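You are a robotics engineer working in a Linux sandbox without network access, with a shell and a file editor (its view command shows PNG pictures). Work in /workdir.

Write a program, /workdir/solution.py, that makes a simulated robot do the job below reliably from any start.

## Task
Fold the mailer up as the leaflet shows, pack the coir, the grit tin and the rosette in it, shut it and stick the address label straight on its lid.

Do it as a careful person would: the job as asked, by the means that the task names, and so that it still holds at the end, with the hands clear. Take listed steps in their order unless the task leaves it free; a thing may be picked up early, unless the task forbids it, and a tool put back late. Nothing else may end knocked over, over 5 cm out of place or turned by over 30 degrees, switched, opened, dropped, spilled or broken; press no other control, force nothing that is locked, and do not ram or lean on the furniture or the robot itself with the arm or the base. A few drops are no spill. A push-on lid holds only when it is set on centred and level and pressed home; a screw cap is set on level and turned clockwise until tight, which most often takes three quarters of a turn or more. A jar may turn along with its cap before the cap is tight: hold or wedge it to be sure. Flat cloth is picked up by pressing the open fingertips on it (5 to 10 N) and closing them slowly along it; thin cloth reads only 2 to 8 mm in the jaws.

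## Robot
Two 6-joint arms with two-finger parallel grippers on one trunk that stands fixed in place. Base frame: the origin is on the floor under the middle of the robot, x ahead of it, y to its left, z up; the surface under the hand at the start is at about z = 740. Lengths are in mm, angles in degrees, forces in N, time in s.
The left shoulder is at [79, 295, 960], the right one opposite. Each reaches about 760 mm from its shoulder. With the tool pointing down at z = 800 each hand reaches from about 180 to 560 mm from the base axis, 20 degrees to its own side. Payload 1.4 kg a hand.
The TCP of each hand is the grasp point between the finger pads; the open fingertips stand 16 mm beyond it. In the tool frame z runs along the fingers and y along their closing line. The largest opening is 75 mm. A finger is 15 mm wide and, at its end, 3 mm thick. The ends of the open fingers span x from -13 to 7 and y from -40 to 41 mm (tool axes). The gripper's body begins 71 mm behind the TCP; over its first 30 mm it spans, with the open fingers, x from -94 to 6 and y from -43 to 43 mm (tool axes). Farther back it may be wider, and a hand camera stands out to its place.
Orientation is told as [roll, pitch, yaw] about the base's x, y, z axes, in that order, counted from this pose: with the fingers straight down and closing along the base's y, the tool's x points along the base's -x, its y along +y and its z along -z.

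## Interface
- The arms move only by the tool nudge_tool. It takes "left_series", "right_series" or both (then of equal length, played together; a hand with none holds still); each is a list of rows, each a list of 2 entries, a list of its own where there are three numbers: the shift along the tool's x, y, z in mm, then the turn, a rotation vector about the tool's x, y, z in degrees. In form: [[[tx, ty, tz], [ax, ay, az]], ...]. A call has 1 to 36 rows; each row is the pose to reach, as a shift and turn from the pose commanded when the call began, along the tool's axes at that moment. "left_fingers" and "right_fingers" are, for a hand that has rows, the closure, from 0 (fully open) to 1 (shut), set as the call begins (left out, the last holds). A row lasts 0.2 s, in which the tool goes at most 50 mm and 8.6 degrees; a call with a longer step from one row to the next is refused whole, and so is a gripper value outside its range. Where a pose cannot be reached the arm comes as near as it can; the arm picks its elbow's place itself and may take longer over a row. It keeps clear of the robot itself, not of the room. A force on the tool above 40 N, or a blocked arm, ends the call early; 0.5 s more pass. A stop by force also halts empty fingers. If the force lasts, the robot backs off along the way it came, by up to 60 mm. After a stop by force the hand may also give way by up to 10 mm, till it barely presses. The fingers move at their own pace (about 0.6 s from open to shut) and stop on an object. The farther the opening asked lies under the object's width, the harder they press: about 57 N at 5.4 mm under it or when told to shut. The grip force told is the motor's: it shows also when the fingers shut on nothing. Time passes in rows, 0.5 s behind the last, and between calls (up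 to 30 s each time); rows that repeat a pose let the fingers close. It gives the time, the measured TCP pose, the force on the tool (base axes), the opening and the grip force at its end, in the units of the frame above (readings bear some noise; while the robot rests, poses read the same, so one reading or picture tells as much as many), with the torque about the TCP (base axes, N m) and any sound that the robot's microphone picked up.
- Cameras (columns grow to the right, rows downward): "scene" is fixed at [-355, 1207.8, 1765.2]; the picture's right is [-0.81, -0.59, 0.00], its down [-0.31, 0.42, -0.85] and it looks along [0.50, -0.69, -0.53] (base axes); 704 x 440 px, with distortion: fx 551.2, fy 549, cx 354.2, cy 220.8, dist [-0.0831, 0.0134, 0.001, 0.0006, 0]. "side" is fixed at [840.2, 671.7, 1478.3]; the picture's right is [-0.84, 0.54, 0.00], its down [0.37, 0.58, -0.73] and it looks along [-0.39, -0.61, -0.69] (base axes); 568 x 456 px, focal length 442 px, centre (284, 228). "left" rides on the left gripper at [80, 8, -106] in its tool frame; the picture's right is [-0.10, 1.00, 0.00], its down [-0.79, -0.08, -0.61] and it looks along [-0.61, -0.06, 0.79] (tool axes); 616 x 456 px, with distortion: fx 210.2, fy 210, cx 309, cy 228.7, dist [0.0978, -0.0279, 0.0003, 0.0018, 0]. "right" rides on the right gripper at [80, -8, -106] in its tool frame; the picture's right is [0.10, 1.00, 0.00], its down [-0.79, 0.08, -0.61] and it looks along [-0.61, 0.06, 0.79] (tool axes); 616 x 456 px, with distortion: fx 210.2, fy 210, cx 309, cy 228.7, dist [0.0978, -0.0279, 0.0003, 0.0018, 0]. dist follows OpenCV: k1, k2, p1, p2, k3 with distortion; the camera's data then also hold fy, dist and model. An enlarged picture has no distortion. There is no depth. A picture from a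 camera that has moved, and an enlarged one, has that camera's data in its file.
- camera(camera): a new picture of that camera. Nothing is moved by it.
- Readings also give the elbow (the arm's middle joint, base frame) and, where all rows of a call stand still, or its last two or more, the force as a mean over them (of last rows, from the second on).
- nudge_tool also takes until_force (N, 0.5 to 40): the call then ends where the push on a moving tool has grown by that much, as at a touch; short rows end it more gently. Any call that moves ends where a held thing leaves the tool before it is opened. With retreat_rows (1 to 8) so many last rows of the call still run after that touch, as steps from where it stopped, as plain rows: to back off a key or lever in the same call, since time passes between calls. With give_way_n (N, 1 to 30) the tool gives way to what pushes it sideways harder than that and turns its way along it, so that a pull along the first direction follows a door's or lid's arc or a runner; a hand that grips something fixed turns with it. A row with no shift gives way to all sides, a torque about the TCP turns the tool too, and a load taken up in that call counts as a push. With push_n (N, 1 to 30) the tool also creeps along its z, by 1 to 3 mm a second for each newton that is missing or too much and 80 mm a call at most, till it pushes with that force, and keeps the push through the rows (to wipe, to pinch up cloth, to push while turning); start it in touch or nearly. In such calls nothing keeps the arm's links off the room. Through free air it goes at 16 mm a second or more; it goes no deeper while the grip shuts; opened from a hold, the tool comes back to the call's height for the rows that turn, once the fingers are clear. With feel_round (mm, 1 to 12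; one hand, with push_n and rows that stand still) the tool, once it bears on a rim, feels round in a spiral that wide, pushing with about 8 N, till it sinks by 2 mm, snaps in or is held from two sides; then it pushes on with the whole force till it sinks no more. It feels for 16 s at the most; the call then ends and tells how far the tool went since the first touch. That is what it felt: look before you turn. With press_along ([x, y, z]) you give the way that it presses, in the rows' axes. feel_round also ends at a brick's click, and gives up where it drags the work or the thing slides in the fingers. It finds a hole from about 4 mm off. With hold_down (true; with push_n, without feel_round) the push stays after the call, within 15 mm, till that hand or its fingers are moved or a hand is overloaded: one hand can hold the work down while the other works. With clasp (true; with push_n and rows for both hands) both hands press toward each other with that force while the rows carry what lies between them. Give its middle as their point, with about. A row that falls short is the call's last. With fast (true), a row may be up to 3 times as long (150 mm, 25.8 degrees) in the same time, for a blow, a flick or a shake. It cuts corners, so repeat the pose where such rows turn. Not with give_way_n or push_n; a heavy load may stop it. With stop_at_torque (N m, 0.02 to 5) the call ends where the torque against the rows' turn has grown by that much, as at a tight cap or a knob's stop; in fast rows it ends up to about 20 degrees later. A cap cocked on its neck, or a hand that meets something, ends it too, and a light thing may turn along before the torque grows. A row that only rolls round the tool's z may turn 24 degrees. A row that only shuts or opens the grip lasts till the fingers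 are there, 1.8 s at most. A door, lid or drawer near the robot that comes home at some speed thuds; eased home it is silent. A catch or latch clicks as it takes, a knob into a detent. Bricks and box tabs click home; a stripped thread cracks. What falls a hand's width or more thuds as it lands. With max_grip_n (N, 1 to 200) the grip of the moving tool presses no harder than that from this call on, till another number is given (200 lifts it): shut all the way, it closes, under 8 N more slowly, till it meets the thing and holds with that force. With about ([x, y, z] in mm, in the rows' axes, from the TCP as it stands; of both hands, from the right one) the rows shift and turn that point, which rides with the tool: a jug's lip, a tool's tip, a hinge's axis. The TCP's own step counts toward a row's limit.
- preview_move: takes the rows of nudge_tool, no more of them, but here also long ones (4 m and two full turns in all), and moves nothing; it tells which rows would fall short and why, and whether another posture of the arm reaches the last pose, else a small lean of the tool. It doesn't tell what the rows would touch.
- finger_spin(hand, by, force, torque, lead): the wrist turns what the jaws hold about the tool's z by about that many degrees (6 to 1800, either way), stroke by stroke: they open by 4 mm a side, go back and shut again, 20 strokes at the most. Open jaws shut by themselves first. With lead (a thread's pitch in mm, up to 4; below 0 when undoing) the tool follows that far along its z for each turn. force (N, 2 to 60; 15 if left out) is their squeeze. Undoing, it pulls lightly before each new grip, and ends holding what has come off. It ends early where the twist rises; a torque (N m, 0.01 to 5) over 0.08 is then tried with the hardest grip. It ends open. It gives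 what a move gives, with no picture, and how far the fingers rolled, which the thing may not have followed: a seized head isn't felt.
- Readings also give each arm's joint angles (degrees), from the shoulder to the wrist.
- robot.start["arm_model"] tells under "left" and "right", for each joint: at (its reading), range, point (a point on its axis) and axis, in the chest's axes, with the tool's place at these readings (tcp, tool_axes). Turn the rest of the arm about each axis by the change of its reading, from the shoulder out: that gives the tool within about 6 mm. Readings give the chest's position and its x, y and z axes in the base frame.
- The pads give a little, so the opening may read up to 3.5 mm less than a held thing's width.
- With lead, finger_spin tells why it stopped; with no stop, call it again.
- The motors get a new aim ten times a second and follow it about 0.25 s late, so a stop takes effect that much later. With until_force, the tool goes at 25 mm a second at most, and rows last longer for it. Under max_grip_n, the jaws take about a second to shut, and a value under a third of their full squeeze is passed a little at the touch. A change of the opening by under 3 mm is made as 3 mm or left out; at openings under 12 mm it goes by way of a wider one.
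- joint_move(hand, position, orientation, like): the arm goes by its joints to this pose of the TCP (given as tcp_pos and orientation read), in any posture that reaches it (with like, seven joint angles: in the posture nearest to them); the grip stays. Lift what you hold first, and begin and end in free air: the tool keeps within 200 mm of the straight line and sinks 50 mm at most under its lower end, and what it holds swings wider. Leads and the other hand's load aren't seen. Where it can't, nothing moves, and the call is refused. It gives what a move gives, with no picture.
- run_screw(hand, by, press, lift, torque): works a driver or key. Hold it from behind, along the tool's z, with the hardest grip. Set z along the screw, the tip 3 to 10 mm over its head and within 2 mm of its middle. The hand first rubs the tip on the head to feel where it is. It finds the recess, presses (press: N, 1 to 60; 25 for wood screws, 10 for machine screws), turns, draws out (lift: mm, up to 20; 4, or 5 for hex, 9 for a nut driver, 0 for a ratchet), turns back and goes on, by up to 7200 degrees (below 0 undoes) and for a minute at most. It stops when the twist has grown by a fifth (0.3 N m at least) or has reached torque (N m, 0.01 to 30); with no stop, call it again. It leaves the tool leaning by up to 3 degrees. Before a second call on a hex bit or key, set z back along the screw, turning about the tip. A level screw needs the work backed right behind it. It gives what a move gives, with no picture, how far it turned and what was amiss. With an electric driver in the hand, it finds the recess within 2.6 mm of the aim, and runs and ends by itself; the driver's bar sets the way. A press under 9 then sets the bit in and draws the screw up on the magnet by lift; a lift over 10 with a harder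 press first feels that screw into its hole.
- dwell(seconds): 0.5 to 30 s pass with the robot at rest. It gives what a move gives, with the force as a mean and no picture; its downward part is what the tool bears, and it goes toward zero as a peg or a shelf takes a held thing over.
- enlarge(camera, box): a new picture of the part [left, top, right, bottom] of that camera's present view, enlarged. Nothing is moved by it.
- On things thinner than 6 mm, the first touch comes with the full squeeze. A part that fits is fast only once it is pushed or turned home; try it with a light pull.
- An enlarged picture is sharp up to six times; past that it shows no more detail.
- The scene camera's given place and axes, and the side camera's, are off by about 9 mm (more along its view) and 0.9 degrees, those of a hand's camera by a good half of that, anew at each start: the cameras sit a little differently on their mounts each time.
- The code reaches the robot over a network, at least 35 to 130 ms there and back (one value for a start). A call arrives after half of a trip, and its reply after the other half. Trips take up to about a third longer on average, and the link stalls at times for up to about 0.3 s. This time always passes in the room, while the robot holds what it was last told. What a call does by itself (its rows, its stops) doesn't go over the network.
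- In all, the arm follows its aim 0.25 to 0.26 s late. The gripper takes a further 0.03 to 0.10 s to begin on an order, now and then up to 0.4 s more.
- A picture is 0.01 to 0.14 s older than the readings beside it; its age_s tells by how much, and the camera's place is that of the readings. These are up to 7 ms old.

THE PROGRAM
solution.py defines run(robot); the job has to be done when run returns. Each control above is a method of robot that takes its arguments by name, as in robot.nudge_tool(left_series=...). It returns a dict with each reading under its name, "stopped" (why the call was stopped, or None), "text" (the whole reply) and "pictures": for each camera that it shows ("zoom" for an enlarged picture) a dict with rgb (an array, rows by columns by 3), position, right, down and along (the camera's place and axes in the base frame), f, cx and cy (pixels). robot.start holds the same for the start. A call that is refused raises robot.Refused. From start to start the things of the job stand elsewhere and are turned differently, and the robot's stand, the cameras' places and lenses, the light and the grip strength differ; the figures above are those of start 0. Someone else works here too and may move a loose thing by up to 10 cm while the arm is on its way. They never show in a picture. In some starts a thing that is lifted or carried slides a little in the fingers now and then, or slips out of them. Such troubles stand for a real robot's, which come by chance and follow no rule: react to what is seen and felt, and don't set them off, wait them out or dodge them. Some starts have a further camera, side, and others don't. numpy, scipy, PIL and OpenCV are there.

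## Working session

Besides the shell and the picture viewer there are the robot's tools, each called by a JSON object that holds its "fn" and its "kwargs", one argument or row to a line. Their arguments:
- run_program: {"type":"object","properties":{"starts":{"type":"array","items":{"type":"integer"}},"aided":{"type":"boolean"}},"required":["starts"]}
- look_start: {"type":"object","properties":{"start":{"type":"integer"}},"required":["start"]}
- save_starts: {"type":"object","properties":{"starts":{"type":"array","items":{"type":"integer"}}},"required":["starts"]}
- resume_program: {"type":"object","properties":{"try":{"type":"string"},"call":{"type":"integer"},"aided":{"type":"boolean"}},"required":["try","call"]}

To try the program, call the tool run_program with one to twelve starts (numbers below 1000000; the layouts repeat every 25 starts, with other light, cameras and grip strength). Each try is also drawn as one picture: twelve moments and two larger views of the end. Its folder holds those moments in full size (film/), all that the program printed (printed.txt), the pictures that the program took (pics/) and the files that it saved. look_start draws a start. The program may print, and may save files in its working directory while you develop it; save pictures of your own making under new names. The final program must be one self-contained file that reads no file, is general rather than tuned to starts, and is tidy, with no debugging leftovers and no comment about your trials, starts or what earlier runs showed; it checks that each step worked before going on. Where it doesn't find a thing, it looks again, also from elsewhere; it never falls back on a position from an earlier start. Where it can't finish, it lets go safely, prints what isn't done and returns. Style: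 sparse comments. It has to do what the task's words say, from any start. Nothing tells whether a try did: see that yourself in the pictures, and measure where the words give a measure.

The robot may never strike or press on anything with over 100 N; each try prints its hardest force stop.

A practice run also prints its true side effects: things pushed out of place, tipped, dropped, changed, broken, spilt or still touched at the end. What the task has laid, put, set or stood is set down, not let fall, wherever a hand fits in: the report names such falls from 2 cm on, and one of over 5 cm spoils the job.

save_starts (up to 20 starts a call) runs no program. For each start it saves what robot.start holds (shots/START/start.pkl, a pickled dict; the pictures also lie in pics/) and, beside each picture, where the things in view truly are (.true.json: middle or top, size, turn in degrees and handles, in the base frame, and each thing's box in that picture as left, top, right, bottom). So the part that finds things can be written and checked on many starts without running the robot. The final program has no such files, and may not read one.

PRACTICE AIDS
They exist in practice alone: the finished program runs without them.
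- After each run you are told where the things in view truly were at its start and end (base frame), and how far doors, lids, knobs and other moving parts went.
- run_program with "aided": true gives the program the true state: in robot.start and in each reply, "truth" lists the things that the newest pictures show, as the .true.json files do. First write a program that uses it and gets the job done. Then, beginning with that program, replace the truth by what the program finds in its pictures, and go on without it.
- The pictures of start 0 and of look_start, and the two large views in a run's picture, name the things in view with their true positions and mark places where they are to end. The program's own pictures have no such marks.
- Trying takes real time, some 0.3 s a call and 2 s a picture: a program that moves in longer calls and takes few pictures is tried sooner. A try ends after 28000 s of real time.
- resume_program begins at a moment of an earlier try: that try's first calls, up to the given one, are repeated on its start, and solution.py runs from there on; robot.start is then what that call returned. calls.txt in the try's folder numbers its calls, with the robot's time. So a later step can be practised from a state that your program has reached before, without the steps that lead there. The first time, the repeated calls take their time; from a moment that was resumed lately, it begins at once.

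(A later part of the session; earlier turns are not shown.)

```bash
cd /workdir && sed -n 1,330p job.py
```

```text
from eye import *
def clearance(B,M,points):
    "How far the things around stay from points that are given in the axes of M."
    P=points@M.R.T+M.o
    d=np.array([abs((P-F.o)@F.R)-size for F,size in B.things])
    return (norm(np.maximum(d,0),2)+np.minimum(d.max(2),0)).min(initial=25)
def spot(B,x,poses,turn=20,yaw=0,spare=5,slack=0):
    """The place near x and yaw where the mailer lies clear of the things around, and the hands reach their poses without meeting any.
    Its present place will do if that is worse by no more than slack."""
    now=B.place; card=(B.box.edges(now.o)[0]-now.o)@now.R; card=card[(card[:,2]<60)&(abs(card[:,1])>104)]
    hands=np.concatenate([HAND@T.T+p-ROOM.o for _,(p,T) in poses(ROOM)]); hands=hands[(hands[:,2]<88)&(abs(hands[:,1])>120)]
    def crowding(M):
        free=clearance(B,M,card)
        return -free+3*max(8-free,0)+.1*abs(M.o[1])+.7*abs(M.yaw-yaw)+.4*abs(M.o[0]-x)-slack*(M is now)
    places=[now]+[Frame(x+dx,y,a) for dx in (-45,-30,-15,0,15) if x+dx>=280 for y in range(-130,141,10) for a in range(-turn,turn+1,4)]; best=np.inf,None
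    for cost,M in sorted(zip(map(crowding,places),places),key=lambda c:c[0]):
        if cost>=best[0]: break
        cost+=2.5*max(0,12-clearance(B,M,hands))
        if cost>=best[0]: continue
        cost+=3*max(0,3-min(clearance(B,Frame(*(now.o+(M.o-now.o)*k)[:2],now.yaw+(M.yaw-now.yaw)*k),card) for k in (.3,.65)))
        cost+=4*max(0,spare-min(B.margin(h,pose) for h,pose in poses(M)))
        if cost<best[0]: best=cost,M
    best[1].cost=best[0]
    return best[1]
def drag(B,T,a,b,z=0,out=0):
    "Two fingertips press on the card and slide it to T."
    def P(F,h,up,pitch=None):
        A=rv((0,-(pitches[h] if pitch is None else pitch),0))@rv((-SG[h]*out,0,0))@DOWN
        return F.o+F.axes(h)@(a,b,z+up)-A@TIP,A
    pitches={h:max((0,10,20,30),key=lambda v:min(8,B.margin(h,P(B.place,h,90,v),P(T,h,70,v)))) for h in SG}
    for _ in range(3):
        B.travel({h:P(B.place,h,90) for h in SG},{L:0,R:0}); M=look(B,L)
        if norm(P(M,L,90)[0]-B.cmd[L][0])<25: break
    B.go({h:P(M,h,14) for h in SG},rest=1)
    for h in SG: B.feel(h)
    goal={h:B.pose(h)[0]+P(T,h,0)[0]-P(M,h,0)[0] for h in SG}
    for _ in range(3):
        d={h:(goal[h]-B.pose(h)[0])*(1,1,0) for h in SG}; far=max(map(norm,d.values())); n=int(far/12)+1
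        if far<5: break
        B.shift({h:[d[h]*min(1,i/n) for i in range(1,n+2)] for h in SG},push_n=6,along=-UP)
    for h in SG: B.level(h)
    B.shift({h:[UP*z for z in (4,15,40,70)] for h in SG}); B.sync(L,R); B.expect(T)
    B.travel({h:lookout(T,h) for h in SG}); look(B,L,15)
def holding(B,h): return 1<B.width(h)<14
def off(M,T): return norm(M.o-T.o)+3*abs(M.yaw-T.yaw)
def pry_pose(M,h,z,roll=0):
    return turned(M(h,(206,162,z),lean(-15.6,5.7),pad=(0,37.5,0)),M.o+M.axes(h)@(206,95,0),M.R[:,0]*SG[h]*roll)
def pry(B,h):
    "One fingertip pins the lid, the other bears on the wing's edge, and the hand rolls the wing up."
    P=lambda M,z: pry_pose(M,h,z)
    M=approach(B,h,lambda M:P(M,80),75); B.go({h:P(M,22)},rest=1); B.settle(h); B.go({h:P(M,10)}); B.feel(h)
    inward=-M.axes(h)[:,1]; axis=np.cross(UP,inward); half=vec(0,37.5*np.sign(B.cmd[h][1][:,1]@inward),0); p=B.pose(h)[0]
    B.shift({h:[inward*min(24,5*i) for i in range(1,8)]},push_n=3,along=-UP)
    B.shift({h:[-inward*(18-(B.pose(h)[0]-p)@inward)]*2},push_n=3,along=-UP)
    press=dict(push_n=21,along=-UP); B.shift({h:[0*UP]*5},**press)
    for _ in range(12):
        if vec(*B.last[h+'_moment'])@axis<-.0075*B.force(h)[2]: break
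        B.turn(h,axis,1.2,TIP-half,**press)
    B.jaws(h,0,6,max_grip_n=9,**press)
    held=B.width(h)>62
    if held: B.turn(h,axis,36,TIP+half,**press)
    B.jaws(h,75,max_grip_n=200); B.sync(h); B.shift({h:[(UP-inward*.4)*z for z in (4,8,12,25,40)]}); B.sync(h)
    return held
def wing_pose(M,h,wall,lid,wing,skew=0,r=69,out=0,z=0):
    "The hand on its wing. wall and lid are counted from the table, and skew turns the hand in the wing's plane."
    run=vec(cd(lid),0,sd(lid)); across=vec(0,cd(wing),0)+vec(-sd(lid),0,cd(lid))*sd(wing)
    return M(h,vec(64+69*cd(wall),93+out,1.5+69*sd(wall)+z)+r*run+56*across,across*cd(skew)+run*sd(skew),-run,vec(-3,0,-2))
def pinch_wing(B,h):
    "Slides a finger under the wing that has been pried up, and closes on it."
    M=approach(B,h,lambda M:wing_pose(M,h,0,0,35,out=45,z=75),46,**{h+'_wing':8}); inward=-M.axes(h)[:,1]
    P=lambda out,z=0: wing_pose(M,h,0,0,35,out=out,z=z); lacking=lambda: (P(0)[0]-B.pose(h)[0])@inward
    B.go({h:[P(32,30),P(32,8)]},{h:46},rest=1); B.settle(h); B.feel(h,4)
    for _ in range(3):
        B.sync(h); B.go({h:lifted(B.cmd[h],3.5)},rest=1); B.settle(h); B.shift({h:[inward*lacking()*min(1,i/5) for i in range(1,7)]})
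        if lacking()<6: break
    B.jaws(h,0,4); B.cmd[h]=P(0)[0]+B.cmd[h][0]-B.pose(h)[0],B.cmd[h][1]
def pin_pose(M,h,z): return M(h,(-32,35,z),lean(-18,10),0)
def wing_spot(B,h,slack=0):
    grips=[(0,0,35,0,69,32,8),(0,0,35,0,69,45,75),(12,12,33),(25,25,30),(45,45,26,3),(70,70,20,10),(46,46,18,16)]
    return spot(B,310,lambda M:[(h,pry_pose(M,h,12,44)),(OTHER[h],pin_pose(M,OTHER[h],0))]+[(h,wing_pose(M,h,*v)) for v in grips],slack=slack)
def crease_spot(B,h):
    o=OTHER[h]; grips=[(46,46,18,16),(144,144,-10,32,69,0,-10),(160,138,-10,32,66,0,-4),(158,102,4,26,66),(100,80,6,26,66,0,14)]
    return spot(B,405,lambda M:[(h,wing_pose(M,h,*v)) for v in grips]+[(o,crease_pose(M,o,22,50,56))],yaw=4*SG[h])
def crease_pose(M,h,a,b,z,ahead=7): return M(h,(a,b,z),lean(ahead,5),0)
def grip_wing(B,h):
    "Takes the wing where it stands in the air, unless the hand has it."
    for _ in range(3):
        if holding(B,h): return
        B.jaws(h,44); B.go({h:drawn(B.cmd[h],45)}); M=review(B,h,shift=15,back=20,lid=15,**{h+'_wing':10}); wall=B.box.A['back']; lid=wall+B.box.A['lid']
        pose=wing_pose(M,h,wall,lid,B.box.A[h+' wing'],np.interp(lid,(25,46,90),(3,16,26)),66)
        B.travel({h:drawn(pose,50)},{h:44}); B.go({h:pose},step=15,rest=1); B.settle(h); B.jaws(h,0)
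    need(holding(B,h),'the wing cannot be held')
def take_wing(B):
    "Gets a wing between one hand's fingers."
    B.first=h=B.first or min(SG,key=lambda h:wing_spot(B,h).cost+crease_spot(B,h).cost)
    if B.box.A['back']>14: return grip_wing(B,h)
    for _ in range(6):
        for _ in range(4):
            T=wing_spot(B,h,8)
            if off(B.place,T)<10: break
            drag(B,T,10,135)
        if not pry(B,h): continue
        B.expect(**{h+'_wing':12}); pinch_wing(B,h)
        if holding(B,h): return
        B.jaws(h,46); B.go({h:lifted(drawn(B.cmd[h],40),60)}); review(B,h,**{h+'_wing':8})
    raise Failed('the blank could not be lifted')
def raise_back(B):
    "Swings the back wall up by the wing while the other hand pins the base."
    h=B.first; o=OTHER[h]; M=B.place; wall=B.box.A['back']
    G=lambda angle,wing,skew=0,**k: wing_pose(M,h,angle,angle,wing,skew,**k)
    H=lambda z: pin_pose(M,o,z)
    B.travel({o:H(70)},{o:0})
    if wall<35:
        B.go({o:H(14)},rest=1); B.hold(o,22)
        B.go({h:[G(*v) for v in [(12,33),(25,30),(45,26,3),(70,20,10),(90,15,22),(70,16,20),(46,18,16)] if v[0]>wall]},step=12,rest=1); B.unhold(o,30*UP)
    wall=np.clip(wall,46,70); B.expect(back=wall-8); need(holding(B,h),'the wing slipped out')
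    M=crease_spot(B,h); B.go({h:G(wall,18,16),o:H(40)},step=15); B.go({o:H(14)},rest=1); B.hold(o,22)
    B.go({h:[G(70,16,22),G(90,10,30),G(104,0,32),G(106,0,32,z=-10)]},step=12,rest=1); B.unhold(o,M.axes(o)@(-12,10,25))
    B.go({o:[M(o,(-55,120,60),lean(-20,10),0),M(o,(-45,210,130),lean(-14,8),0)]})
    B.go({h:[G(125,-5,32,z=-10),G(144,-10,32,z=-10)],o:M(o,(40,220,130),lean(-3,5),0)},step=16,rest=1)
    B.expect(M,back=60,lid=0,**{h+'_wing':0}); need(holding(B,h),'the wing slipped out')
def crease_back(B):
    "Presses the back wall nearly flat, so that it springs back to upright."
    h=B.first; o=OTHER[h]; B.expect(back=137,lid=8,**{h+'_wing':-5}); M=look(B,o,12,free=False,back=10,lid=12,**{h+'_wing':8})
    out=(B.cmd[h][0]-wing_pose(M,h,144,144,-10,32)[0])@M.axes(h)[:,1]; B.expect(back=75,lid=0)
    print('out',out)  #D
    G=lambda wall,lid,wing=-10,force=0,z=0,skew=32: lead(h,wing_pose(M,h,wall,lid,wing,skew,66,out,z),force*M.R@(sd(lid),0,-cd(lid)))
    P=lambda *v: crease_pose(M,o,*v)
    B.go({o:[P(22,50,110,0),P(22,50,56)]},rest=1)
    for wall,force in ((142,3),(156,7),(167,6),(173,6),(178,5)):
        B.go({h:G(min(wall,160),138,z=-4),o:lead(o,P(64+57*cd(wall),50,2+60*sd(wall)),M.R@(-force,0,-2*force),TIP)},step=5,rest=1)
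    B.go({h:[G(158,120,-3,3),G(158,102,4,4,skew=26)]},step=8,rest=1)
    B.go({h:[G(155,124,-2,skew=26),G(138,122,0,skew=26)],o:[B.cmd[o],P(20,50,60)]},step=12); B.go({o:[P(40,70,110,0),P(90,230,130,0)]})
    B.go({h:[G(120,100,4,0,8,26),G(100,80,6,0,14,26)]},step=12,rest=1); B.expect(M,back=85,lid=-22,left_back_ear=-38,right_back_ear=-38,**{h+'_wing':2})
def wall_pose(M,h,angle,wall=None,depth=34,width=0):
    "The hand at an angle to the base, with the front wall's edge on the lower finger."
    wall=angle if wall is None else wall; up=vec(-cd(angle),0,sd(angle))
    return M(h,vec(-64-69.5*cd(wall),52,1.5+69.5*sd(wall))-depth*up+width/2*vec(sd(angle),0,cd(angle)),up*cd(24)+(0,sd(24),0),0)
def reared(M,angle):
    "The box tipped backward about the foot of its back wall."
    F=M.moved(); F.o,F.R=turned((M.o,M.R),M.o+64*M.R[:,0],M.R[:,1]*angle)
    return F
def rear_pose(M,h,angle,z=10): return wing_pose(M,h,80-angle,56-angle,5,26,66,z=z)
def front_poses(M,h):
    o=OTHER[h]; F=reared(M.moved(-10),12)
    return [(h,rear_pose(M,h,17)),(h,drawn(rear_pose(M,h,17),42)),(o,wall_pose(F,o,52,0,0,56)),(o,wall_pose(F,o,52)),(o,wall_pose(M.moved(10),o,91))]
def front_edge(B,h):
    "How high the front wall's edge stands over the table."
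    wall=B.box.A['front']
    return (B.box.o+B.box.R@(-64-69.5*cd(wall),52*SG[h],69.5*sd(wall)))[2]-TABLE
def take_front(B,h):
    "Gets a finger under the front wall's edge and closes on it."
    F=B.place; F.o,F.R=B.box.o,B.box.R; pitch=np.degrees(np.arcsin(-F.R[2,0])); angle=max(50,62-pitch); wall=min(angle,B.box.A['front'])
    P=lambda *v: wall_pose(F,h,angle,*v); depth=min(34,(front_edge(B,h)-12)/sd(angle+pitch))
    B.travel({h:lifted(P(wall,0,56),40)},{h:75}); B.settle(h); B.go({h:[P(wall,0,56),P(wall,depth,58)]},step=12,rest=1)
    for k,width in ((.25,45),(.55,24),(1,0)): B.insist({h:P(wall+(angle-wall)*k,34,width)},{h:width},rest=2)
    if not holding(B,h): B.jaws(h,75); B.leave(h,drawn(B.cmd[h],70))
    return holding(B,h)
def tip_back(B,h):
    "The box is tipped backward by the wing, so that the other hand can take the front wall."
    o=OTHER[h]; grip_wing(B,h); was=B.place; M=spot(B,380,lambda M:front_poses(M,h),32,12*SG[h]); half=Frame(*(was.o+M.o)[:2]/2,(was.yaw+M.yaw)/2); z=18
    print(M.o,M.yaw,M.cost)  #D
    B.go({h:[rear_pose(half,h,-20,14),rear_pose(M,h,-10,14),rear_pose(M,h,5,14),rear_pose(M,h,17,z)]},step=12,rest=1)
    F=reared(M.moved(12),10); B.box=Mailer(F.o,F.R,B.box.A); B.expect(back=76,lid=-28)
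    for attempt in range(4):
        need(holding(B,h),'the wing slipped out')
        B.travel({o:lifted(lookout(B.place,o),25)},{o:75}); look(B,o,18,5,front=2+4*attempt,back=6,lid=8,**{h+'_wing':7})
        print('edge',front_edge(B,o))  #D
        if front_edge(B,o)<36 and z<70: z+=min(36,52-front_edge(B,o)); B.go({h:rear_pose(M,h,17,z)},step=12,rest=1); B.box.o[2]+=12
        elif take_front(B,o): break
    B.jaws(h,36); B.go({h:drawn(B.cmd[h],42)},step=15); B.expect(B.place,back=86,lid=-23,**{h+'_wing':0})
def raise_front(B):
    "Stands the front wall up, and keeps hold of it."
    h=B.first; o=OTHER[h]
    if B.box.A['front']<15: tip_back(B,h)
    else: take_front(B,o)
    need(holding(B,o),'the front wall was missed'); M=B.place
    B.go({o:[lifted(wall_pose(M,o,76),12),wall_pose(M,o,91)]},step=10,turn=4,rest=1); B.expect(front=40); need(holding(B,o),'the front wall slipped out')
    B.expect(front=85); review(B,h,0,shift=15,front=7,back=6,lid=6,**{h+'_wing':8})
def tow(B,h,T):
    "Slides the box, held by a wall, to T."
    B.go({h:carried(B.cmd[h],B.place,T)},step=15,turn=4,rest=2); B.expect(T)
# For each angle of an ear: how far out and how high it is pushed, and the hand's heading and leans.
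BACK_EAR=vec((-46,50,26,268,5,48),(0,47,24,272,12,47),(30,45,25,268,0,48),(50,42,31,264,-28,49),(70,39,35,238,-37,28),(90,36,36,197,-34,22),(170,44,36,198,-37,20))
FRONT_EAR=vec((0,42,36,208,-8,8),(90,42,36,208,-12,15),(170,44,36,208,0,21))
def ear_pose(M,h,end,wall,angle,gap=4,force=0,beyond=0,up=0):
    "end is -1 for a front ear and 1 for a back ear."
    angles,*table=(BACK_EAR if end>0 else FRONT_EAR).T; r,z,cam,ahead,out=(np.interp(angle,angles,v) for v in table); r+=beyond
    n=vec(-end*cd(angle),-sd(angle),0); p=vec(end*(64+z*cd(wall)/sd(wall)-r*sd(angle)),100+r*cd(angle),z+up)-n*gap
    return lead(h,M(h,p,lean(ahead,out),cam,vec(4,0,16)),M.axes(h)@n*force)
def ear_poses(M,h):
    return [(h,ear_pose(M,h,end,88,*v)) for end,*v in ((1,-46,28,0,42),(1,-20),(1,0),(1,30),(1,50),(1,80),(1,176),(-1,0,24),(-1,176))]
def fold_ear(B,h,end,again):
    "Bends an ear far enough in to stay in; each further try takes it nearer its crease."
    wall='back' if end>0 else 'front'; ear=h+' '+wall+' ear'; start=-46 if end>0 and B.box.A[ear]<20 else 0; M=B.place
    P=lambda *v,**k: ear_pose(M,h,end,B.box.A[wall],*v,**k)
    behind=[M(h,(45,205,112),lean(-14,32),245),P(start,28,beyond=45,up=25),P(start,28,beyond=42),P(start,28,beyond=4)] if end>0 else [P(0,24,beyond=10,up=75),P(0,24,beyond=8)]
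    B.travel({h:behind[0]},{h:0}); B.go({h:behind[1:]},rest=1)
    B.go({h:[P(a,4,2,-5*again,-4*again) for a in (start,start/2,0,30,50,70,90,120,140,160)]+[P(176,4,5)]},step=8,rest=2)
    B.go({h:[P(140),P(110),P(100,up=25),P(100,up=70)]},step=15,rest=1)
    B.expect(**{ear:85}); look(B,h,12,front=4,back=3,lid=3,**{h+'_front_ear':35 if end<0 else 2,h+'_back_ear':45 if end>0 else 5})
def fold_ears(B,h):
    for end,ear in ((1,' back ear'),(-1,' front ear')):
        for again in range(3):
            if B.box.A[h+ear]>=80: break
            if end<0 and h==B.first and (again or B.box.A['front']>89.5): set_front(B,h,85.5,2.6)
            fold_ear(B,h,end,again)
        need(B.box.A[h+ear]>=62,'the '+h+ear+' does not stay in')
    B.travel({h:B.place(h,(-40,140,150),lean(-15,15),-130)})
def set_front(B,h,angle,within):
    "Turns the front wall with the other hand, which holds it. Past upright, its ears would jam on the table."
    o=OTHER[h]
    for _ in range(6):
        M=review(B,h,front=6,back=5,lid=4,**{h+'_front_ear':6,h+'_back_ear':6}); more=angle-B.box.A['front']
        if abs(more)<within: return M
        B.go({o:turned(B.cmd[o],M.o-64*M.R[:,0],M.R[:,1]*more)},rest=2); B.expect(front=angle)
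    need(abs(more)<4,'the front wall does not stand upright')
def stand_back(B,h):
    "Pushes the back wall upright by the wing."
    for _ in range(3):
        if B.box.A['back']>86: return
        M=B.place; lid=B.box.A['back']+B.box.A['lid']; P=lambda a,b: M(h,(64+a+66*cd(lid),b,70+66*sd(lid)),slant(40,0),(0,0,-1))
        B.travel({h:P(40,200)}); B.go({h:[P(45,125),P(-45,125),P(10,125),P(10,200)]},step=12); B.expect(back=89,lid=B.box.A['lid']+8); review(B,h,back=5,lid=6)
def side_pose(M,h,b,z,out=0,w=0,force=(0,0),finger=-1,ahead=-29,a=-12):
    "finger is -1 for the inner finger and 1 for the outer one."
    up=unit(vec(np.tan(np.radians(ahead)),sd(out),cd(out)))
    return lead(h,M(h,(a,b,z),up,pad=vec(0,finger*cd(out),-finger*sd(out))*(w/2+1e-3)),M.axes(h)@vec(0,*force),TIP)
def ears_grip(M,h,b,z,a=2): return side_pose(M,h,b,z,ahead=-34,a=a)
def hold_ears(B,h):
    "Pinches both ears where they meet, which keeps the front and back walls up."
    S=lambda M,*v: ears_grip(M,h,*v)
    M=approach(B,h,lambda M:S(M,130,110,-12),46,**{h+'_front_ear':5,h+'_back_ear':5})
    B.go({h:[S(M,106,90,-8),S(M,106,40),S(M,106,13)]},rest=1); B.settle(h)
    B.go({h:S(M,100,13)},{h:20},rest=1); B.settle(h); B.jaws(h,0)
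    need(B.width(h)>1,'the ears were missed'); B.expect(**{h+'_front_ear':90,h+'_back_ear':90})
def let_go(B,h,width,out=0):
    B.jaws(h,width); B.sync(h); p,T=B.cmd[h]; B.leave(h,(p+B.place.axes(h)@(0,out,105),T))
def raise_side(B,h,tilt=19):
    "The other hand tips the box, so that a finger gets under the side flap and stands it up."
    o=OTHER[h]; flat=B.cmd[o]; M=approach(B,h,lambda M:side_pose(M,h,235,165,30),0,tilt=2); S=lambda *a,**k: side_pose(M,h,*a,**k)
    def tipped(angle): return turned(flat,flat[0]+flat[1]@TIP,M.R@(SG[h]*angle,0,0))
    def P(angle,outer,out,r=60,gap=3,force=3):
        a=angle+outer; hinge=vec(-100+203*cd(angle),203*sd(angle))
        return S(*hinge+r*vec(cd(a),sd(a))+gap*vec(sd(a),-cd(a)),out,force=force*vec(-sd(a),cd(a)))
    B.go({h:S(262,180,35),o:tipped(tilt)},turn=3,rest=1)
    B.go({h:[S(270,135,50),S(260,82,58)]},rest=1); B.go({h:P(tilt,0,62,60,10,0)},step=12,rest=1)
    for v in [(tilt,20,56),(tilt*.6,40,52),(0,62,48),(0,88,45)]:
        B.go({h:P(*v),o:tipped(v[0])},step=8,turn=3,rest=1)
    B.go({h:S(110,105,42,0,(-3,0))},step=8,rest=1)
def roll(B,h):
    "Rolls the inner wall over the ears and squeezes it down."
    S=lambda *a: side_pose(B.place,h,*a); A=B.box.A; creased=A[h+' outer']>25 and A[h+' top']+A[h+' inner']>70
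    if A[h+' outer']<=25:
        raise_side(B,h); B.go({h:S(104,110,42,75,(-3,0))},{h:75},step=8,rest=1); B.go({h:S(72,102,45,75,(-3,-2))},step=8)
    else:
        approach(B,h,lambda M:side_pose(M,h,190,110,45,75,finger=1),75,tilt=2)
        B.go({h:[S(b,z,45,75,(force,0),1) for b,z,force in ((175,32,0),(128,42,-3),(105,50,-5))]},step=10,rest=1)
    if not creased: B.go({h:S(54,72,45,75,(0,-4))},step=8,rest=1)
    first=[(56,25,48,-5),(56,8,42,-4),(50,5,28,-2)] if creased else [(60,34,22,0),(52,18,17,0)]
    for w,out,z,force in first+[(46,0,15,0),(32,0,20,0),(18,0,28,0)]:
        B.insist({h:S(106,z,out,w,(force,0),1)},{h:w},rest=2)
def seat_pose(M,h,z,b=100): return side_pose(M,h,b,z,ahead=-43,a=32)
def stroke(B,h,force):
    "Squeezes the double wall shut and slides the fingers down it; gives how thick it was."
    S=lambda z: side_pose(B.place,h,100,z,ahead=-27,a=-8)
    B.go({h:S(37)},step=12,rest=1); B.settle(h,tries=1); B.jaws(h,0,6,max_grip_n=force); B.insist({h:S(8)},step=4,rest=1); width=B.width(h)
    B.sync(h); B.jaws(h,max(18,width+3),max_grip_n=200)
    return width
def palm(B,h,force,clicks):
    "Holds the double wall shut and presses on it with the palm."
    B.go({h:seat_pose(B.place,h,25)},step=12,rest=1); B.settle(h); B.jaws(h,0,6,max_grip_n=force)
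    if B.width(h)<14:
        B.go({h:seat_pose(B.place,h,13)},step=4,rest=1)
        for _ in range(2):
            if B.clicks<clicks: B.shift({h:[0*UP]*6},push_n=26,along=-UP)
    B.jaws(h,max(18,B.width(h)+3),max_grip_n=200); B.sync(h)
def seat(B,h,clicks):
    "Works the double wall till its tabs are heard to click into their slots; gives how thick it was."
    for firm,light in ((16,6),(10,9),(20,5),(7,12),(14,6),(18,9),(10,5)):
        width=stroke(B,h,firm)
        if B.clicks<clicks and 6<width<13: palm(B,h,light,clicks)
        if B.clicks>=clicks or not 6<width<26: break
    B.jaws(h,max(30,width+12)); B.leave(h,[lifted(B.cmd[h],35),side_pose(B.place,h,100,100)])
    return width
def side_grip(M,h,z): return side_pose(M,h,100,z,ahead=-30,a=0)
def hold_side(B,h):
    S=lambda M,z: side_grip(M,h,z)
    M=approach(B,h,lambda M:S(M,105),36,shift=5); B.go({h:S(M,85)},rest=1); B.settle(h); B.go({h:S(M,30)},rest=1); B.settle(h); B.jaws(h,0)
    need(B.width(h)>5,'the side wall was missed')
def side_poses(M,h): return [(h,side_pose(M,h,*v)) for v in ((235,165,30),(262,80,58),(160,57,62),(54,72,45,75),(100,92))]+[(h,seat_pose(M,h,14))]
def anchor(B,h,T):
    "Tows the box to T and presses it on the table there."
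    for _ in range(3):
        if h in B.pressed: B.unhold(h,0*UP); B.feel(h,4)
        tow(B,h,T); B.hold(h,18)
        if off(review(B,OTHER[h],shift=12,front=4,back=4,lid=4),T)<22: return
def first_ears(B):
    h=B.first; o=OTHER[h]; grips=lambda M:[ears_grip(M,h,*v) for v in ((100,13),(106,40),(106,90,-8))]
    T=spot(B,385,lambda M:ear_poses(M,h)+[(h,pose) for pose in grips(M.moved(-12))]+[(o,wall_pose(M,o,85))])
    anchor(B,o,T); set_front(B,h,85.5,2.6); fold_ears(B,h)
    if B.margin(h,*grips(B.place))<2: anchor(B,o,T)
    set_front(B,h,88,1.7); stand_back(B,h); hold_ears(B,h); B.unhold(o,0*UP); let_go(B,o,30,35)
def second_ears(B):
    h=B.first; o=OTHER[h]; review(B,o,0,front=12,back=8); need(min(B.box.A['front'],B.box.A['back'])>78,'the ears do not hold the walls up')
    tow(B,h,spot(B,385,lambda M:ear_poses(M,o)+side_poses(M,o)+[(h,ears_grip(M,h,100,13))])); review(B,o); fold_ears(B,o)
def lock_side(B,h):
    clicks=B.clicks+2
    for _ in range(3):
        roll(B,h)
        if B.sabotage(h): B.jaws(h,30); B.leave(h,[lifted(B.cmd[h],35),side_pose(B.place,h,100,100)]); B.expect(**{h+'_outer':52,h+'_top':55,h+'_inner':57}); review(B,h,tilt=2,**{h+'_outer':16,h+'_top':6,h+'_inner':12}); continue  #D
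        width=seat(B,h,clicks)
        if B.clicks>=clicks: return B.expect(B.place,**{h+'_outer':90,h+'_top':88,h+'_inner':92})
        outer,top,inner=(52,55,57) if width>6 else (0,5,20)
        B.expect(**{h+'_outer':outer,h+'_top':top,h+'_inner':inner}); review(B,h,tilt=2,**{h+'_outer':16,h+'_top':6,h+'_inner':12})
    raise Failed('the '+h+' wall does not lock')
def first_side(B): lock_side(B,OTHER[B.first])
PACKING=Frame(404,10,0)
def second_side(B):
    h=B.first; o=OTHER[h]; hold_side(B,o)
    if holding(B,h): let_go(B,h,40); B.expect(**{h+'_front_ear':84,h+'_back_ear':80})
    review(B,h,0,**{h+'_front_ear':8,h+'_back_ear':8})
    tow(B,o,spot(B,385,lambda M:side_poses(M,h)+[(o,side_grip(M,o,30))])); lock_side(B,h)
def to_packing(B):
    h=B.first; o=OTHER[h]; B.travel({h:lookout(B.place,h)})
    if not holding(B,o): hold_side(B,o)
    B.travel({h:lookout(PACKING,h)}); tow(B,o,PACKING); let_go(B,o,40); review(B,o)
# For each of the goods: its widths, where along the box it lands and where it is slid to, and the hand's lean.
GOODS={'coir':((44,64),-54,-54,20),'grit tin':((51,),16,6,14),'rosette':((43,),64,60,8)}
def grasp(place,side,tilt):
    "A hand that closes across side and leans toward it, with its pads about place."
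```

```bash
cd /workdir && sed -n 331,600p job.py
```

```text
    T=axes(-UP*cd(tilt)-side*sd(tilt),side)
    return place-T@vec(3,0,16)-side*12*sd(tilt)/cd(tilt),T
def best_grasp(B,name,F):
    "The heading, lean and width with which a thing is best taken."
    widths,_,_,least=GOODS[name]; turns=[(F.yaw+90*k,widths[k%2]) for k in range(4)] if name=='coir' else [(turn,widths[0]) for turn in range(0,360,15)]
    def worth(g):
        poses=[grasp(F.o+UP*z,g[0],g[1]) for z in (10,80)]; reach=B.margin(L,*poses)
        lid=min(norm(np.maximum(abs((HAND@T.T+p-B.place.o)@B.place.R-(85,0,150))-(25,154,70),0),1).min() for p,T in poses)
        return min(reach,8)+reach/50+g[0][1]/4-(g[1]-least)/3-(g[2]-widths[0])/2+min(lid,25)/6
    return max(((rv(UP*turn)[:,0],least+more,width) for turn,width in turns for more in range(0,25,6)),key=worth)
def fetch(B,name):
    "Takes one of the goods off the board; gives the hand's lean and how high it holds the thing."
    side,tilt,width=best_grasp(B,name,B.seen[name]); opening=min(75,width+24)
    F=close_in(B,L,name,lambda F:grasp(F.o+UP*80,*best_grasp(B,name,F)[:2]),opening)
    side,tilt,width=min((best_grasp(B,name,F),(side,tilt,width)),key=lambda g:(name!='coir')*-g[0]@B.cmd[L][1][:,0]); G=lambda z: grasp(F.o+UP*z,side,tilt)
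    B.go({L:G(45)},{L:min(75,width+24)},rest=1); B.settle(L); B.go({L:G(16)},step=12,rest=1); B.settle(L,tries=1); B.feel(L,4); foot=B.tip(L)[2]-TABLE
    need(foot<20,'a finger landed on the '+name)
    B.go({L:G(foot+4)},rest=1); B.jaws(L,0,6,max_grip_n=12); need(abs(B.width(L)-width)<8,'the '+name+' was missed')
    need(B.go({L:[G(foot+20),G(75)]},step=15),'the '+name+' slipped')
    return tilt,foot+4-(FOOT[name] if foot>6 else 0)
def aside(B):
    "Takes the left hand to where its ways to the goods and to the box are both clear of the lid."
    B.travel({L:grasp(B.place.o+B.place.R@(-20,270,110),B.place.R[:,1],14)},step=25)
def put(B,name,tilt,grip):
    _,land,b,least=GOODS[name]; askew=max(0,tilt-least-6); tilt-=askew; low=3+grip+20*sd(askew); P=lambda M,b,z: grasp(M.o+M.R@(0,b,z),M.R[:,1],tilt)
    aside(B); M=approach(B,L,lambda M:P(M,land,105)); B.settle(L)
    for dodge in (0,-6,6,-12):
        need(B.width(L)>30,'the '+name+' slipped'); B.go({L:[P(M,land+dodge,30),P(M,land+dodge,low+2)]},step=12,rest=1); high=B.tip(L)[2]-TABLE-low
        if high<8: break
        B.go({L:P(M,land+dodge,low+high+22)},rest=1)
    need(high<20,'the '+name+' did not go in'); B.go({L:P(M,b+dodge,low)},step=12,rest=1)
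    B.jaws(L,min(75,B.width(L)+8),max_grip_n=200); B.go({L:[P(M,b+dodge+10*sd(tilt),25),P(M,b+30*sd(tilt),115)]},step=20)
def unpacked(B):
    "The goods whose colour is not seen at their place in the box."
    M=approach(B,L,lambda M:M(L,(-15,20,135),lean(-15,5)),0); cam=B.shot(L).view(B.err)
    for name in GOODS: B.judge_thing(name,spy(cam,name,3,M,90),cam)  #D
    def there(name,blob):
        X=((cam.on(blob,TABLE+24)-M.o)@M.R)[:,:2]; a,b=X.mean(0)
        return abs(a)<55 and abs(b-GOODS[name][2])<35 and 400<cv2.contourArea(cv2.convexHull(X.astype(np.float32)))<6000
    return [name for name in GOODS if not any(there(name,blob) for blob in blobs(cam,name))]
def astray(B,name):
    "Whether a thing that is not seen at its place in the box has still to be packed."
    try: scout(B,L,name)
    except Failed: return name not in B.packed
    return (abs(B.place.local(L,B.seen[name].o)[:2])>(64,100)).any()
def pack(B):
    left=list(GOODS)
    for _ in range(5):
        try:
            # A hand that has to lean far needs the board cleared first.
            for name in sorted(left,key=lambda name:best_grasp(B,name,B.seen[name])[1]>33):
                aside(B); put(B,name,*fetch(B,name)); B.packed.add(name)
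        except Failed as trouble:
            print(trouble)  #D
            B.jaws(L,min(75,B.width(L)+12),max_grip_n=200); B.go({L:lifted(B.cmd[L],max(0,860-B.cmd[L][0][2]))}); aside(B)
        left=[name for name in unpacked(B) if astray(B,name)]
        if not left: return
    raise Failed('not packed: '+', '.join(left))
def lid_angle(B): return B.box.A['back']+B.box.A['lid']-90
def on_lid(lid,u,v=0):
    "A point u along the lid from its hinge and v off its inner face; lid is counted from upright."
    return vec(64-u*sd(lid)-v*cd(lid),0,70+u*cd(lid)-v*sd(lid))
def hold_front(B,h,b,out):
    P=lambda M,z,a=-63: M(h,(a,b,z),lean(0,out),0)
    M=approach(B,h,lambda M:P(M,120,-80),30); B.go({h:[P(M,85),P(M,45)]},rest=1); B.settle(h); B.jaws(h,0)
    need(B.width(h)>1,'the front wall was missed')
def leave_front(B,h):
    B.jaws(h,30); B.sync(h); B.shift({h:[B.place.axes(h)@(-z/8,z/3,z) for z in (10,30,50,80,110)]}); B.travel({h:lookout(B.place,h)})
def turn_wing(B,h):
    "Pinches a wing and turns it forward."
    M=B.place; lid=lid_angle(B); wing=max(B.box.A[h+' wing'],-lid/2); P=lambda lid,wing: wing_pose(M,h,90,90+lid,wing,38,72)
    B.travel({h:drawn(P(lid,wing),60)},{h:44}); B.go({h:P(lid,wing)},rest=1); B.jaws(h,0)
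    if B.width(h)>1: B.go({h:[P(lid+(8-lid)*k,wing+(104-wing)*k) for k in (.25,.5,.75,1)]+[P(4,80),P(0,56)]},step=12,rest=1)
    B.jaws(h,30); B.leave(h,drawn(B.cmd[h],55))
    B.expect(lid=lid/2+90-B.box.A['back'],**{h+'_wing':45}); review(B,h,0,shift=12,lid=8,**{h+'_wing':22})
def squeeze_wing(B,h):
    "The front finger pushes a wing inward, and the jaws press it onto the lid."
    M=B.place; lid=lid_angle(B); run=on_lid(lid,1)-on_lid(lid,0)
    def P(b,ahead,width,force=0):
        pose=M(h,on_lid(lid,64,ahead-width/2)+(0,b,0),run*sd(24)+(0,cd(24),0),-run)
        return lead(h,pose,M.axes(h)@(0,-force,0),TIP)
    B.travel({h:drawn(P(150,36,60),45)},{h:60}); B.go({h:P(150,36,60)},rest=1); B.settle(h); B.go({h:[P(75,34,60,2),P(54,26,60,2)]},step=10,rest=1)
    for b,ahead,width in ((49,22,42),(48,19,29),(48,15,19)): B.insist({h:P(b,ahead,width,1)},{h:width},rest=2)
    B.insist({h:P(56,28,46)},{h:46}); B.leave(h,[P(105,32,46),drawn(P(130,32,46),50)])
    B.expect(**{h+'_wing':85}); review(B,h,0,shift=12,lid=8,**{h+'_wing':22})
def fold_wing(B,h):
    review(B,h,0,lid=8,**{h+'_wing':8})
    for _ in range(5):
        if B.box.A[h+' wing']<40: turn_wing(B,h)
        elif B.box.A[h+' wing']<78: squeeze_wing(B,h)
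    need(B.box.A[h+' wing']>70,'the '+h+' wing does not stay in')
def bring(B,h,T):
    "Tows the box to T while the other hand watches."
    for _ in range(3):
        if off(B.place,T)<12: return
        tow(B,h,T); review(B,OTHER[h],shift=12)
def fold_flaps(B):
    "One hand holds the front wall and keeps the box where the other hand reaches the flaps."
    if lid_angle(B)>82: return
    need(lid_angle(B)<35,'the lid is stuck half shut'); B.travel({L:lookout(B.place,L)})
    if B.box.A['left wing']<70: hold_front(B,R,66,23); bring(B,R,Frame(378,5,5)); fold_wing(B,L); leave_front(B,R)
    hold_front(B,L,56,45); bring(B,L,Frame(380,20,-5)); fold_wing(B,R)
    for _ in range(4):
        if B.box.A['tuck']<44 or lid_angle(B)>-1: fold_tuck(B,R)
    bring(B,L,Frame(404,14,2)); leave_front(B,L); need(B.box.A['tuck']>30,'the tuck flap does not stay in')
def way(angle): return vec(-sd(angle),0,cd(angle))
def tuck_pose(M,h,lid,angle):
    "The hand on the tuck flap, whose angle is counted from upright."
    out=np.interp(angle,[20,70],[38,28])
    return M(h,on_lid(lid,125)+30*way(angle)+(0,35,0),way(max(angle,3))*cd(out)+(0,sd(out),0),0)
def fold_tuck(B,h):
    M=review(B,h,56,lid=8,tuck=8); lid=lid_angle(B); now=lid+B.box.A['tuck']; P=lambda *v: tuck_pose(M,h,*v)
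    B.travel({h:drawn(P(lid,now),70)}); B.go({h:P(lid,now)},rest=1); B.jaws(h,0)
    if B.width(h)>1: B.go({h:[P(-5,max(now,25)),P(-8,50),P(-12,76),P(-30,80),P(-10,62),P(-5,48)]},step=12,turn=5,rest=1)
    B.jaws(h,30); B.leave(h,drawn(B.cmd[h],70),rest=1); B.expect(lid=-10,tuck=50); review(B,h,shift=12,lid=8,tuck=22)
def shut_pose(M,h,lid,tuck,width,tilt,force=0,gap=2):
    "The near fingertip on the tuck flap."
    pose=M(h,on_lid(lid,125)+45*way(lid+tuck)-gap*way(lid+tuck+90)+(0,10,0),lean(-tilt,8),0,pad=way(tilt+90)*width/2)
    return lead(h,pose,M.R@way(lid+tuck+90)*force,TIP)
def pinch_tuck(B,h):
    "Tips the lid forward and pinches the tuck flap toward it; the lid is kept upright, or the box would slide."
    M=review(B,h,lid=6,tuck=8); lid=lid_angle(B); tuck=B.box.A['tuck']; P=lambda *v: shut_pose(M,h,*v)
    start=P(lid,tuck,75,28,0,18); B.travel({h:drawn(start,35)},{h:75}); B.go({h:start},rest=1); B.settle(h)
    B.go({h:[P(lid+4,tuck,75,26),P(max(17,lid+6),tuck+10,75,20,1),P(max(15,lid),77,75,16,2)]},step=8,rest=1)
    for v in [(7,89,66,11,2),(3,103,56,7,2),(5,119,44,3,1.5)]: B.insist({h:P(*v)},{h:v[2]},step=8,rest=1)
    B.expect(lid=100-B.box.A['back'],tuck=114)
    need(glance(B,h,10,lid=6,tuck=12) and B.box.A['tuck']>97,'the tuck flap does not bend in'); M=B.place
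    for v in [(14,132,37,0,1),(22,140,34,0)]: B.insist({h:P(*v)},{h:v[2]},step=8,rest=1)
    B.expect(lid=114-B.box.A['back'],tuck=135)
    need(glance(B,h,10,lid=6,tuck=12) and B.box.A['tuck']>112,'the tuck flap sprang out')
def shut(B,h):
    "One hand leads the pinched tuck flap in; the other presses the lid home."
    o=OTHER[h]; pinch_tuck(B,h); M=B.place
    for lid,tilt in ((34,12),(46,24),(56,33),(64,40),(72,47)): B.insist({h:shut_pose(M,h,lid,140,34,tilt)},step=8,rest=1)
    B.expect(lid=160-B.box.A['back']); glance(B,h,10,lid=6,tuck=12); M=B.place
    Q=lambda lid,gap: M(o,on_lid(lid,55,-gap)+(0,45,0),lean(-3,25),0)
    B.travel({o:Q(72,70)},{o:0}); B.go({o:Q(72,2)},step=10,rest=1); B.insist({h:drawn(B.cmd[h],55)},step=8,rest=1)
    B.go({o:[Q(lid,-3) for lid in (80,86,92)]},step=5,rest=1); B.hold(o,15)
    B.go({h:lifted(carried(B.cmd[h],M,M.moved(0,SG[h]*60)),25)}); B.travel({h:lookout(M,h)}); B.unhold(o,70*UP)
    B.expect(lid=85,tuck=90,left_wing=90,right_wing=90); review(B,o,shift=15,lid=14,tuck=8)
def shut_box(B):
    if lid_angle(B)<82: shut(B,L)
    need(lid_angle(B)>82,'the lid does not stay shut'); B.expect(lid=180-B.box.A['back'],tuck=88)
def label_pose(F,slew,tilt,z,back=0,a=0,roll=0):
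    "The right hand on the outer front corner of the label, which is bent up by tilt; z is the height of the bend."
    end=way(90-tilt); up=end*cd(slew)+(0,sd(slew),0); bend=vec(a-15.3,39,z)
    pose=F(R,bend+end*16+up*back,up,np.cross(way(-tilt),up))
    return turned(pose,F.o+F.axes(R)@(bend*(1,.45,1)),-roll*F.R[:,0])
PEEL=[(26,71,28),(22,71),(22,90,0,0,8),(24,150)]
def slews(B,F):
    "The angles by which the hand may slew outward at the feeder, the best first."
    def cost(slew):
        poses=[label_pose(F,slew,*v) for v in PEEL]
        return abs(slew)/8-min(10,B.margin(R,*poses))+max(0,10-B.off_wall(R,poses[0]))
    return sorted(range(-40,46,5),key=cost)
def stick_pose(M,slew,z,back=0):
    "The label's corner z over the lid. A hand that slews far is rolled up, to keep its lower finger off the lid."
    roll=np.interp(z,(0,30),(.4*max(0,slew-15),-8))
    return label_pose(M,slew,24,70+z-22*sd(max(0,roll)),back,61.3-np.sqrt(61.3**2-min(z,30)**2),roll)
def press_pose(M,a,b,z): return M(L,(a,b,70+z),lean(5,20),0)
def watch_pose(M): return M(L,(50,105,175),lean(0,15))
def feeder_view(F): return F(R,(-35,0,165),lean(-10,0))
def choose_slew(B):
    "Looks at the label from close by, and picks the angle by which the hand slews outward to take it."
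    park(B,L,R); F=close_in(B,R,'label',feeder_view,0); ranked=slews(B,F); B.things[0]=obstacles(B)[0]
    B.slew=next((v for v in ranked if all(B.reaches(R,label_pose(F,v,*pose)) for pose in PEEL)),ranked[0])
    print(B.slew,ranked[:4],'wall',B.wall,F.o,F.yaw)  #D
def label_spot(B):
    holds=lambda M:[stick_pose(M.moved(turn=turn),B.slew,*v) for v in ((70,),(2,),(2,40)) for turn in (-8,0)]
    return spot(B,410,lambda M:[(R,pose) for pose in holds(M)]+[(L,press_pose(M,32,-33,10)),(L,watch_pose(M))],52,slack=20)
def turn_box(B):
    "Turns the shut box so that the hand with the label can reach its lid."
    choose_slew(B)
    for _ in range(2):
        if off(B.place,label_spot(B))<10: return
        for _ in range(3):
            T=label_spot(B)
            print(T.o,T.yaw,T.cost)  #D
            if off(B.place,T)<10: break
            drag(B,T,0,75,70,14)
        choose_slew(B)
def peel(B):
    "Pinches a corner of the label that stands over the feeder, and peels it up from there."
    F=B.seen['label']; P=lambda *v,**k: label_pose(F,B.slew,*v,**k)
    B.travel({R:P(35,110,30)},{R:36}); B.travel({R:P(*PEEL[0])}); B.settle(R); B.go({R:P(22,71)},step=10,rest=1); B.settle(R)
    B.go({R:P(22,75)},{R:14},rest=2); B.jaws(R,0,4); pinched=B.tip(R)[2]
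    for z,roll in ((79,2),(83,4),(86,6),(88,8),(90,10),(92,12)):
        B.go({R:P(22,z,roll=roll)},step=10,rest=2)
        if B.tip(R)[2]>pinched+7: break
    for z in (96,104): B.go({R:P(22,z)},step=10,rest=2); need(B.force(R)[2]>-14,'the label does not come off')
    B.go({R:P(*PEEL[3])},step=12,turn=2)
def held_label(B,slew):
    "How far the label has shifted and turned in the fingers, or None if it is not seen there."
    (p,T),(p0,T0)=B.pose(R),label_pose(ROOM,slew,0,0); Q=T@T0.T
    return slip(B.shot(L).view(B.err),p+Q@(ROOM.o+(-15.3,-39,0)-p0),Q)
def dab(B,M,*spots):
    for a,b in spots:
        B.go({L:[press_pose(M,a,b,24),press_pose(M,a,b,9)]},rest=1); B.feel(L,12); B.shift({L:[UP*z for z in (5,15,30,30)]}); B.sync(L)
def stick(B):
    "Lays the label's far end on the lid, pins it and draws the fingers off the near end."
    slew=B.slew; M=review(B,L,0)
    def offer(): B.travel({R:stick_pose(M,slew,80)},step=20); B.go({R:stick_pose(M,slew,62)},rest=1); B.settle(R)
    offer(); B.travel({L:watch_pose(M)}); found=held_label(B,slew)
    print('slip',found)  #D
    if found is None:
        F=B.seen['label']; B.travel({R:lifted(B.cmd[R],40),L:lookout(M,L)}); B.travel({R:lifted(feeder_view(F),20)},step=20)
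        need(spy(B.shot(R).view(B.err),'label',FOOT['label'],F) is None,'the label stayed on the feeder')
        offer(); B.travel({L:watch_pose(M)}); found=np.zeros(3)
    P=lambda *v: stick_pose(M.moved(*-found[:2]),slew-found[2],*v)
    B.go({R:P(55)},rest=1); B.settle(R); B.go({R:[P(z) for z in (44,36,28,20,11,2)]},step=3,rest=2)
    B.travel({L:press_pose(M,32,0,50)}); dab(B,M,(32,0),(32,-33)); B.go({L:[press_pose(M,8,-33,18),press_pose(M,8,-33,8)]},rest=1); B.hold(L,15)
    B.jaws(R,12); B.hold(L,15); B.go({R:P(2,40)},step=5,rest=1); B.unhold(L,25*UP); B.go({R:P(65,50)}); B.travel({R:lookout(M,R)})
def press(B):
    B.travel({L:press_pose(B.place,0,0,50)},{L:0}); M=B.place; dab(B,M,(0,0),(32,33),(0,33),(-30,33),(-30,-33),(-30,0))
    B.go({L:press_pose(M,-30,0,60)}); M=review(B,L,lid=3); need(lid_angle(B)>82,'the lid has come open')
    F=spy(B.shot(L).view(B.err),'label',70,M,60)
    print('label',F and (M.local(L,F.o),F.yaw-M.yaw))  #D
    need(F and abs((F.yaw-M.yaw+90)%180-90)<8,'the label is not seen straight on the lid')
def prepare(B):
    B.box=survey(B)
    B.set_gauge(B.box)  #D
    scout(B,L,*GOODS); scout(B,R,'label'); B.things=obstacles(B)
def release(B):
    "Lets go with both hands and takes them clear."
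    B.pressed.clear()
    for h in SG:
        if B.width(h)>1: B.jaws(h,min(75,B.width(h)+28),max_grip_n=200)
        B.sync(h); back=drawn(B.cmd[h],45*cd(np.degrees(np.arcsin(-B.cmd[h][1][2,2]))))
        B.go({h:[back,lifted(back,max(20,905-back[0][2]))]},step=15); B.sync(h)
def take_stock(B):
    "Looks at a mailer that has been let go of, whose loose parts have sprung back."
    A=B.box.A; B.expect(B.place); loose=dict(back=15,lid=12,left_wing=15,right_wing=15,tuck=12)
    if A['front']>15 and max(A['left inner'],A['right inner'])<80: A['front']=45; loose.update(front=20,left_front_ear=15,right_front_ear=15)
    if A['tuck']>70 and lid_angle(B)<82: A['lid']-=lid_angle(B)/3; A['tuck']=58; loose.update(lid=18,tuck=22)
    for h in (OTHER[B.first],B.first): review(B,h,0,shift=18,**loose)
STEPS={'finding the things':[prepare],
 'raising the back wall':[take_wing,raise_back,crease_back],
 'the front wall, the ears and the first side wall':[raise_front,first_ears,second_ears,first_side],
 'the second side wall':[second_side],
 'setting the box down':[to_packing],
 'packing':[pack],
 'shutting the box':[fold_flaps,shut_box],
 'sticking the label on':[turn_box,peel,stick],
 'pressing the label down':[press]}
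def run(robot):
    B=Bot(robot); todo=list(STEPS); failures=0
    while todo and failures<3:
        try:
            if failures and B.first: take_stock(B)
            for stage in STEPS[todo[0]]: stage(B)
            todo.pop(0); failures=0
        except Exception as trouble:
            print(todo[0]+':',trouble); failures+=1; release(B)
    if todo: print('not done:','; '.join(todo))
```

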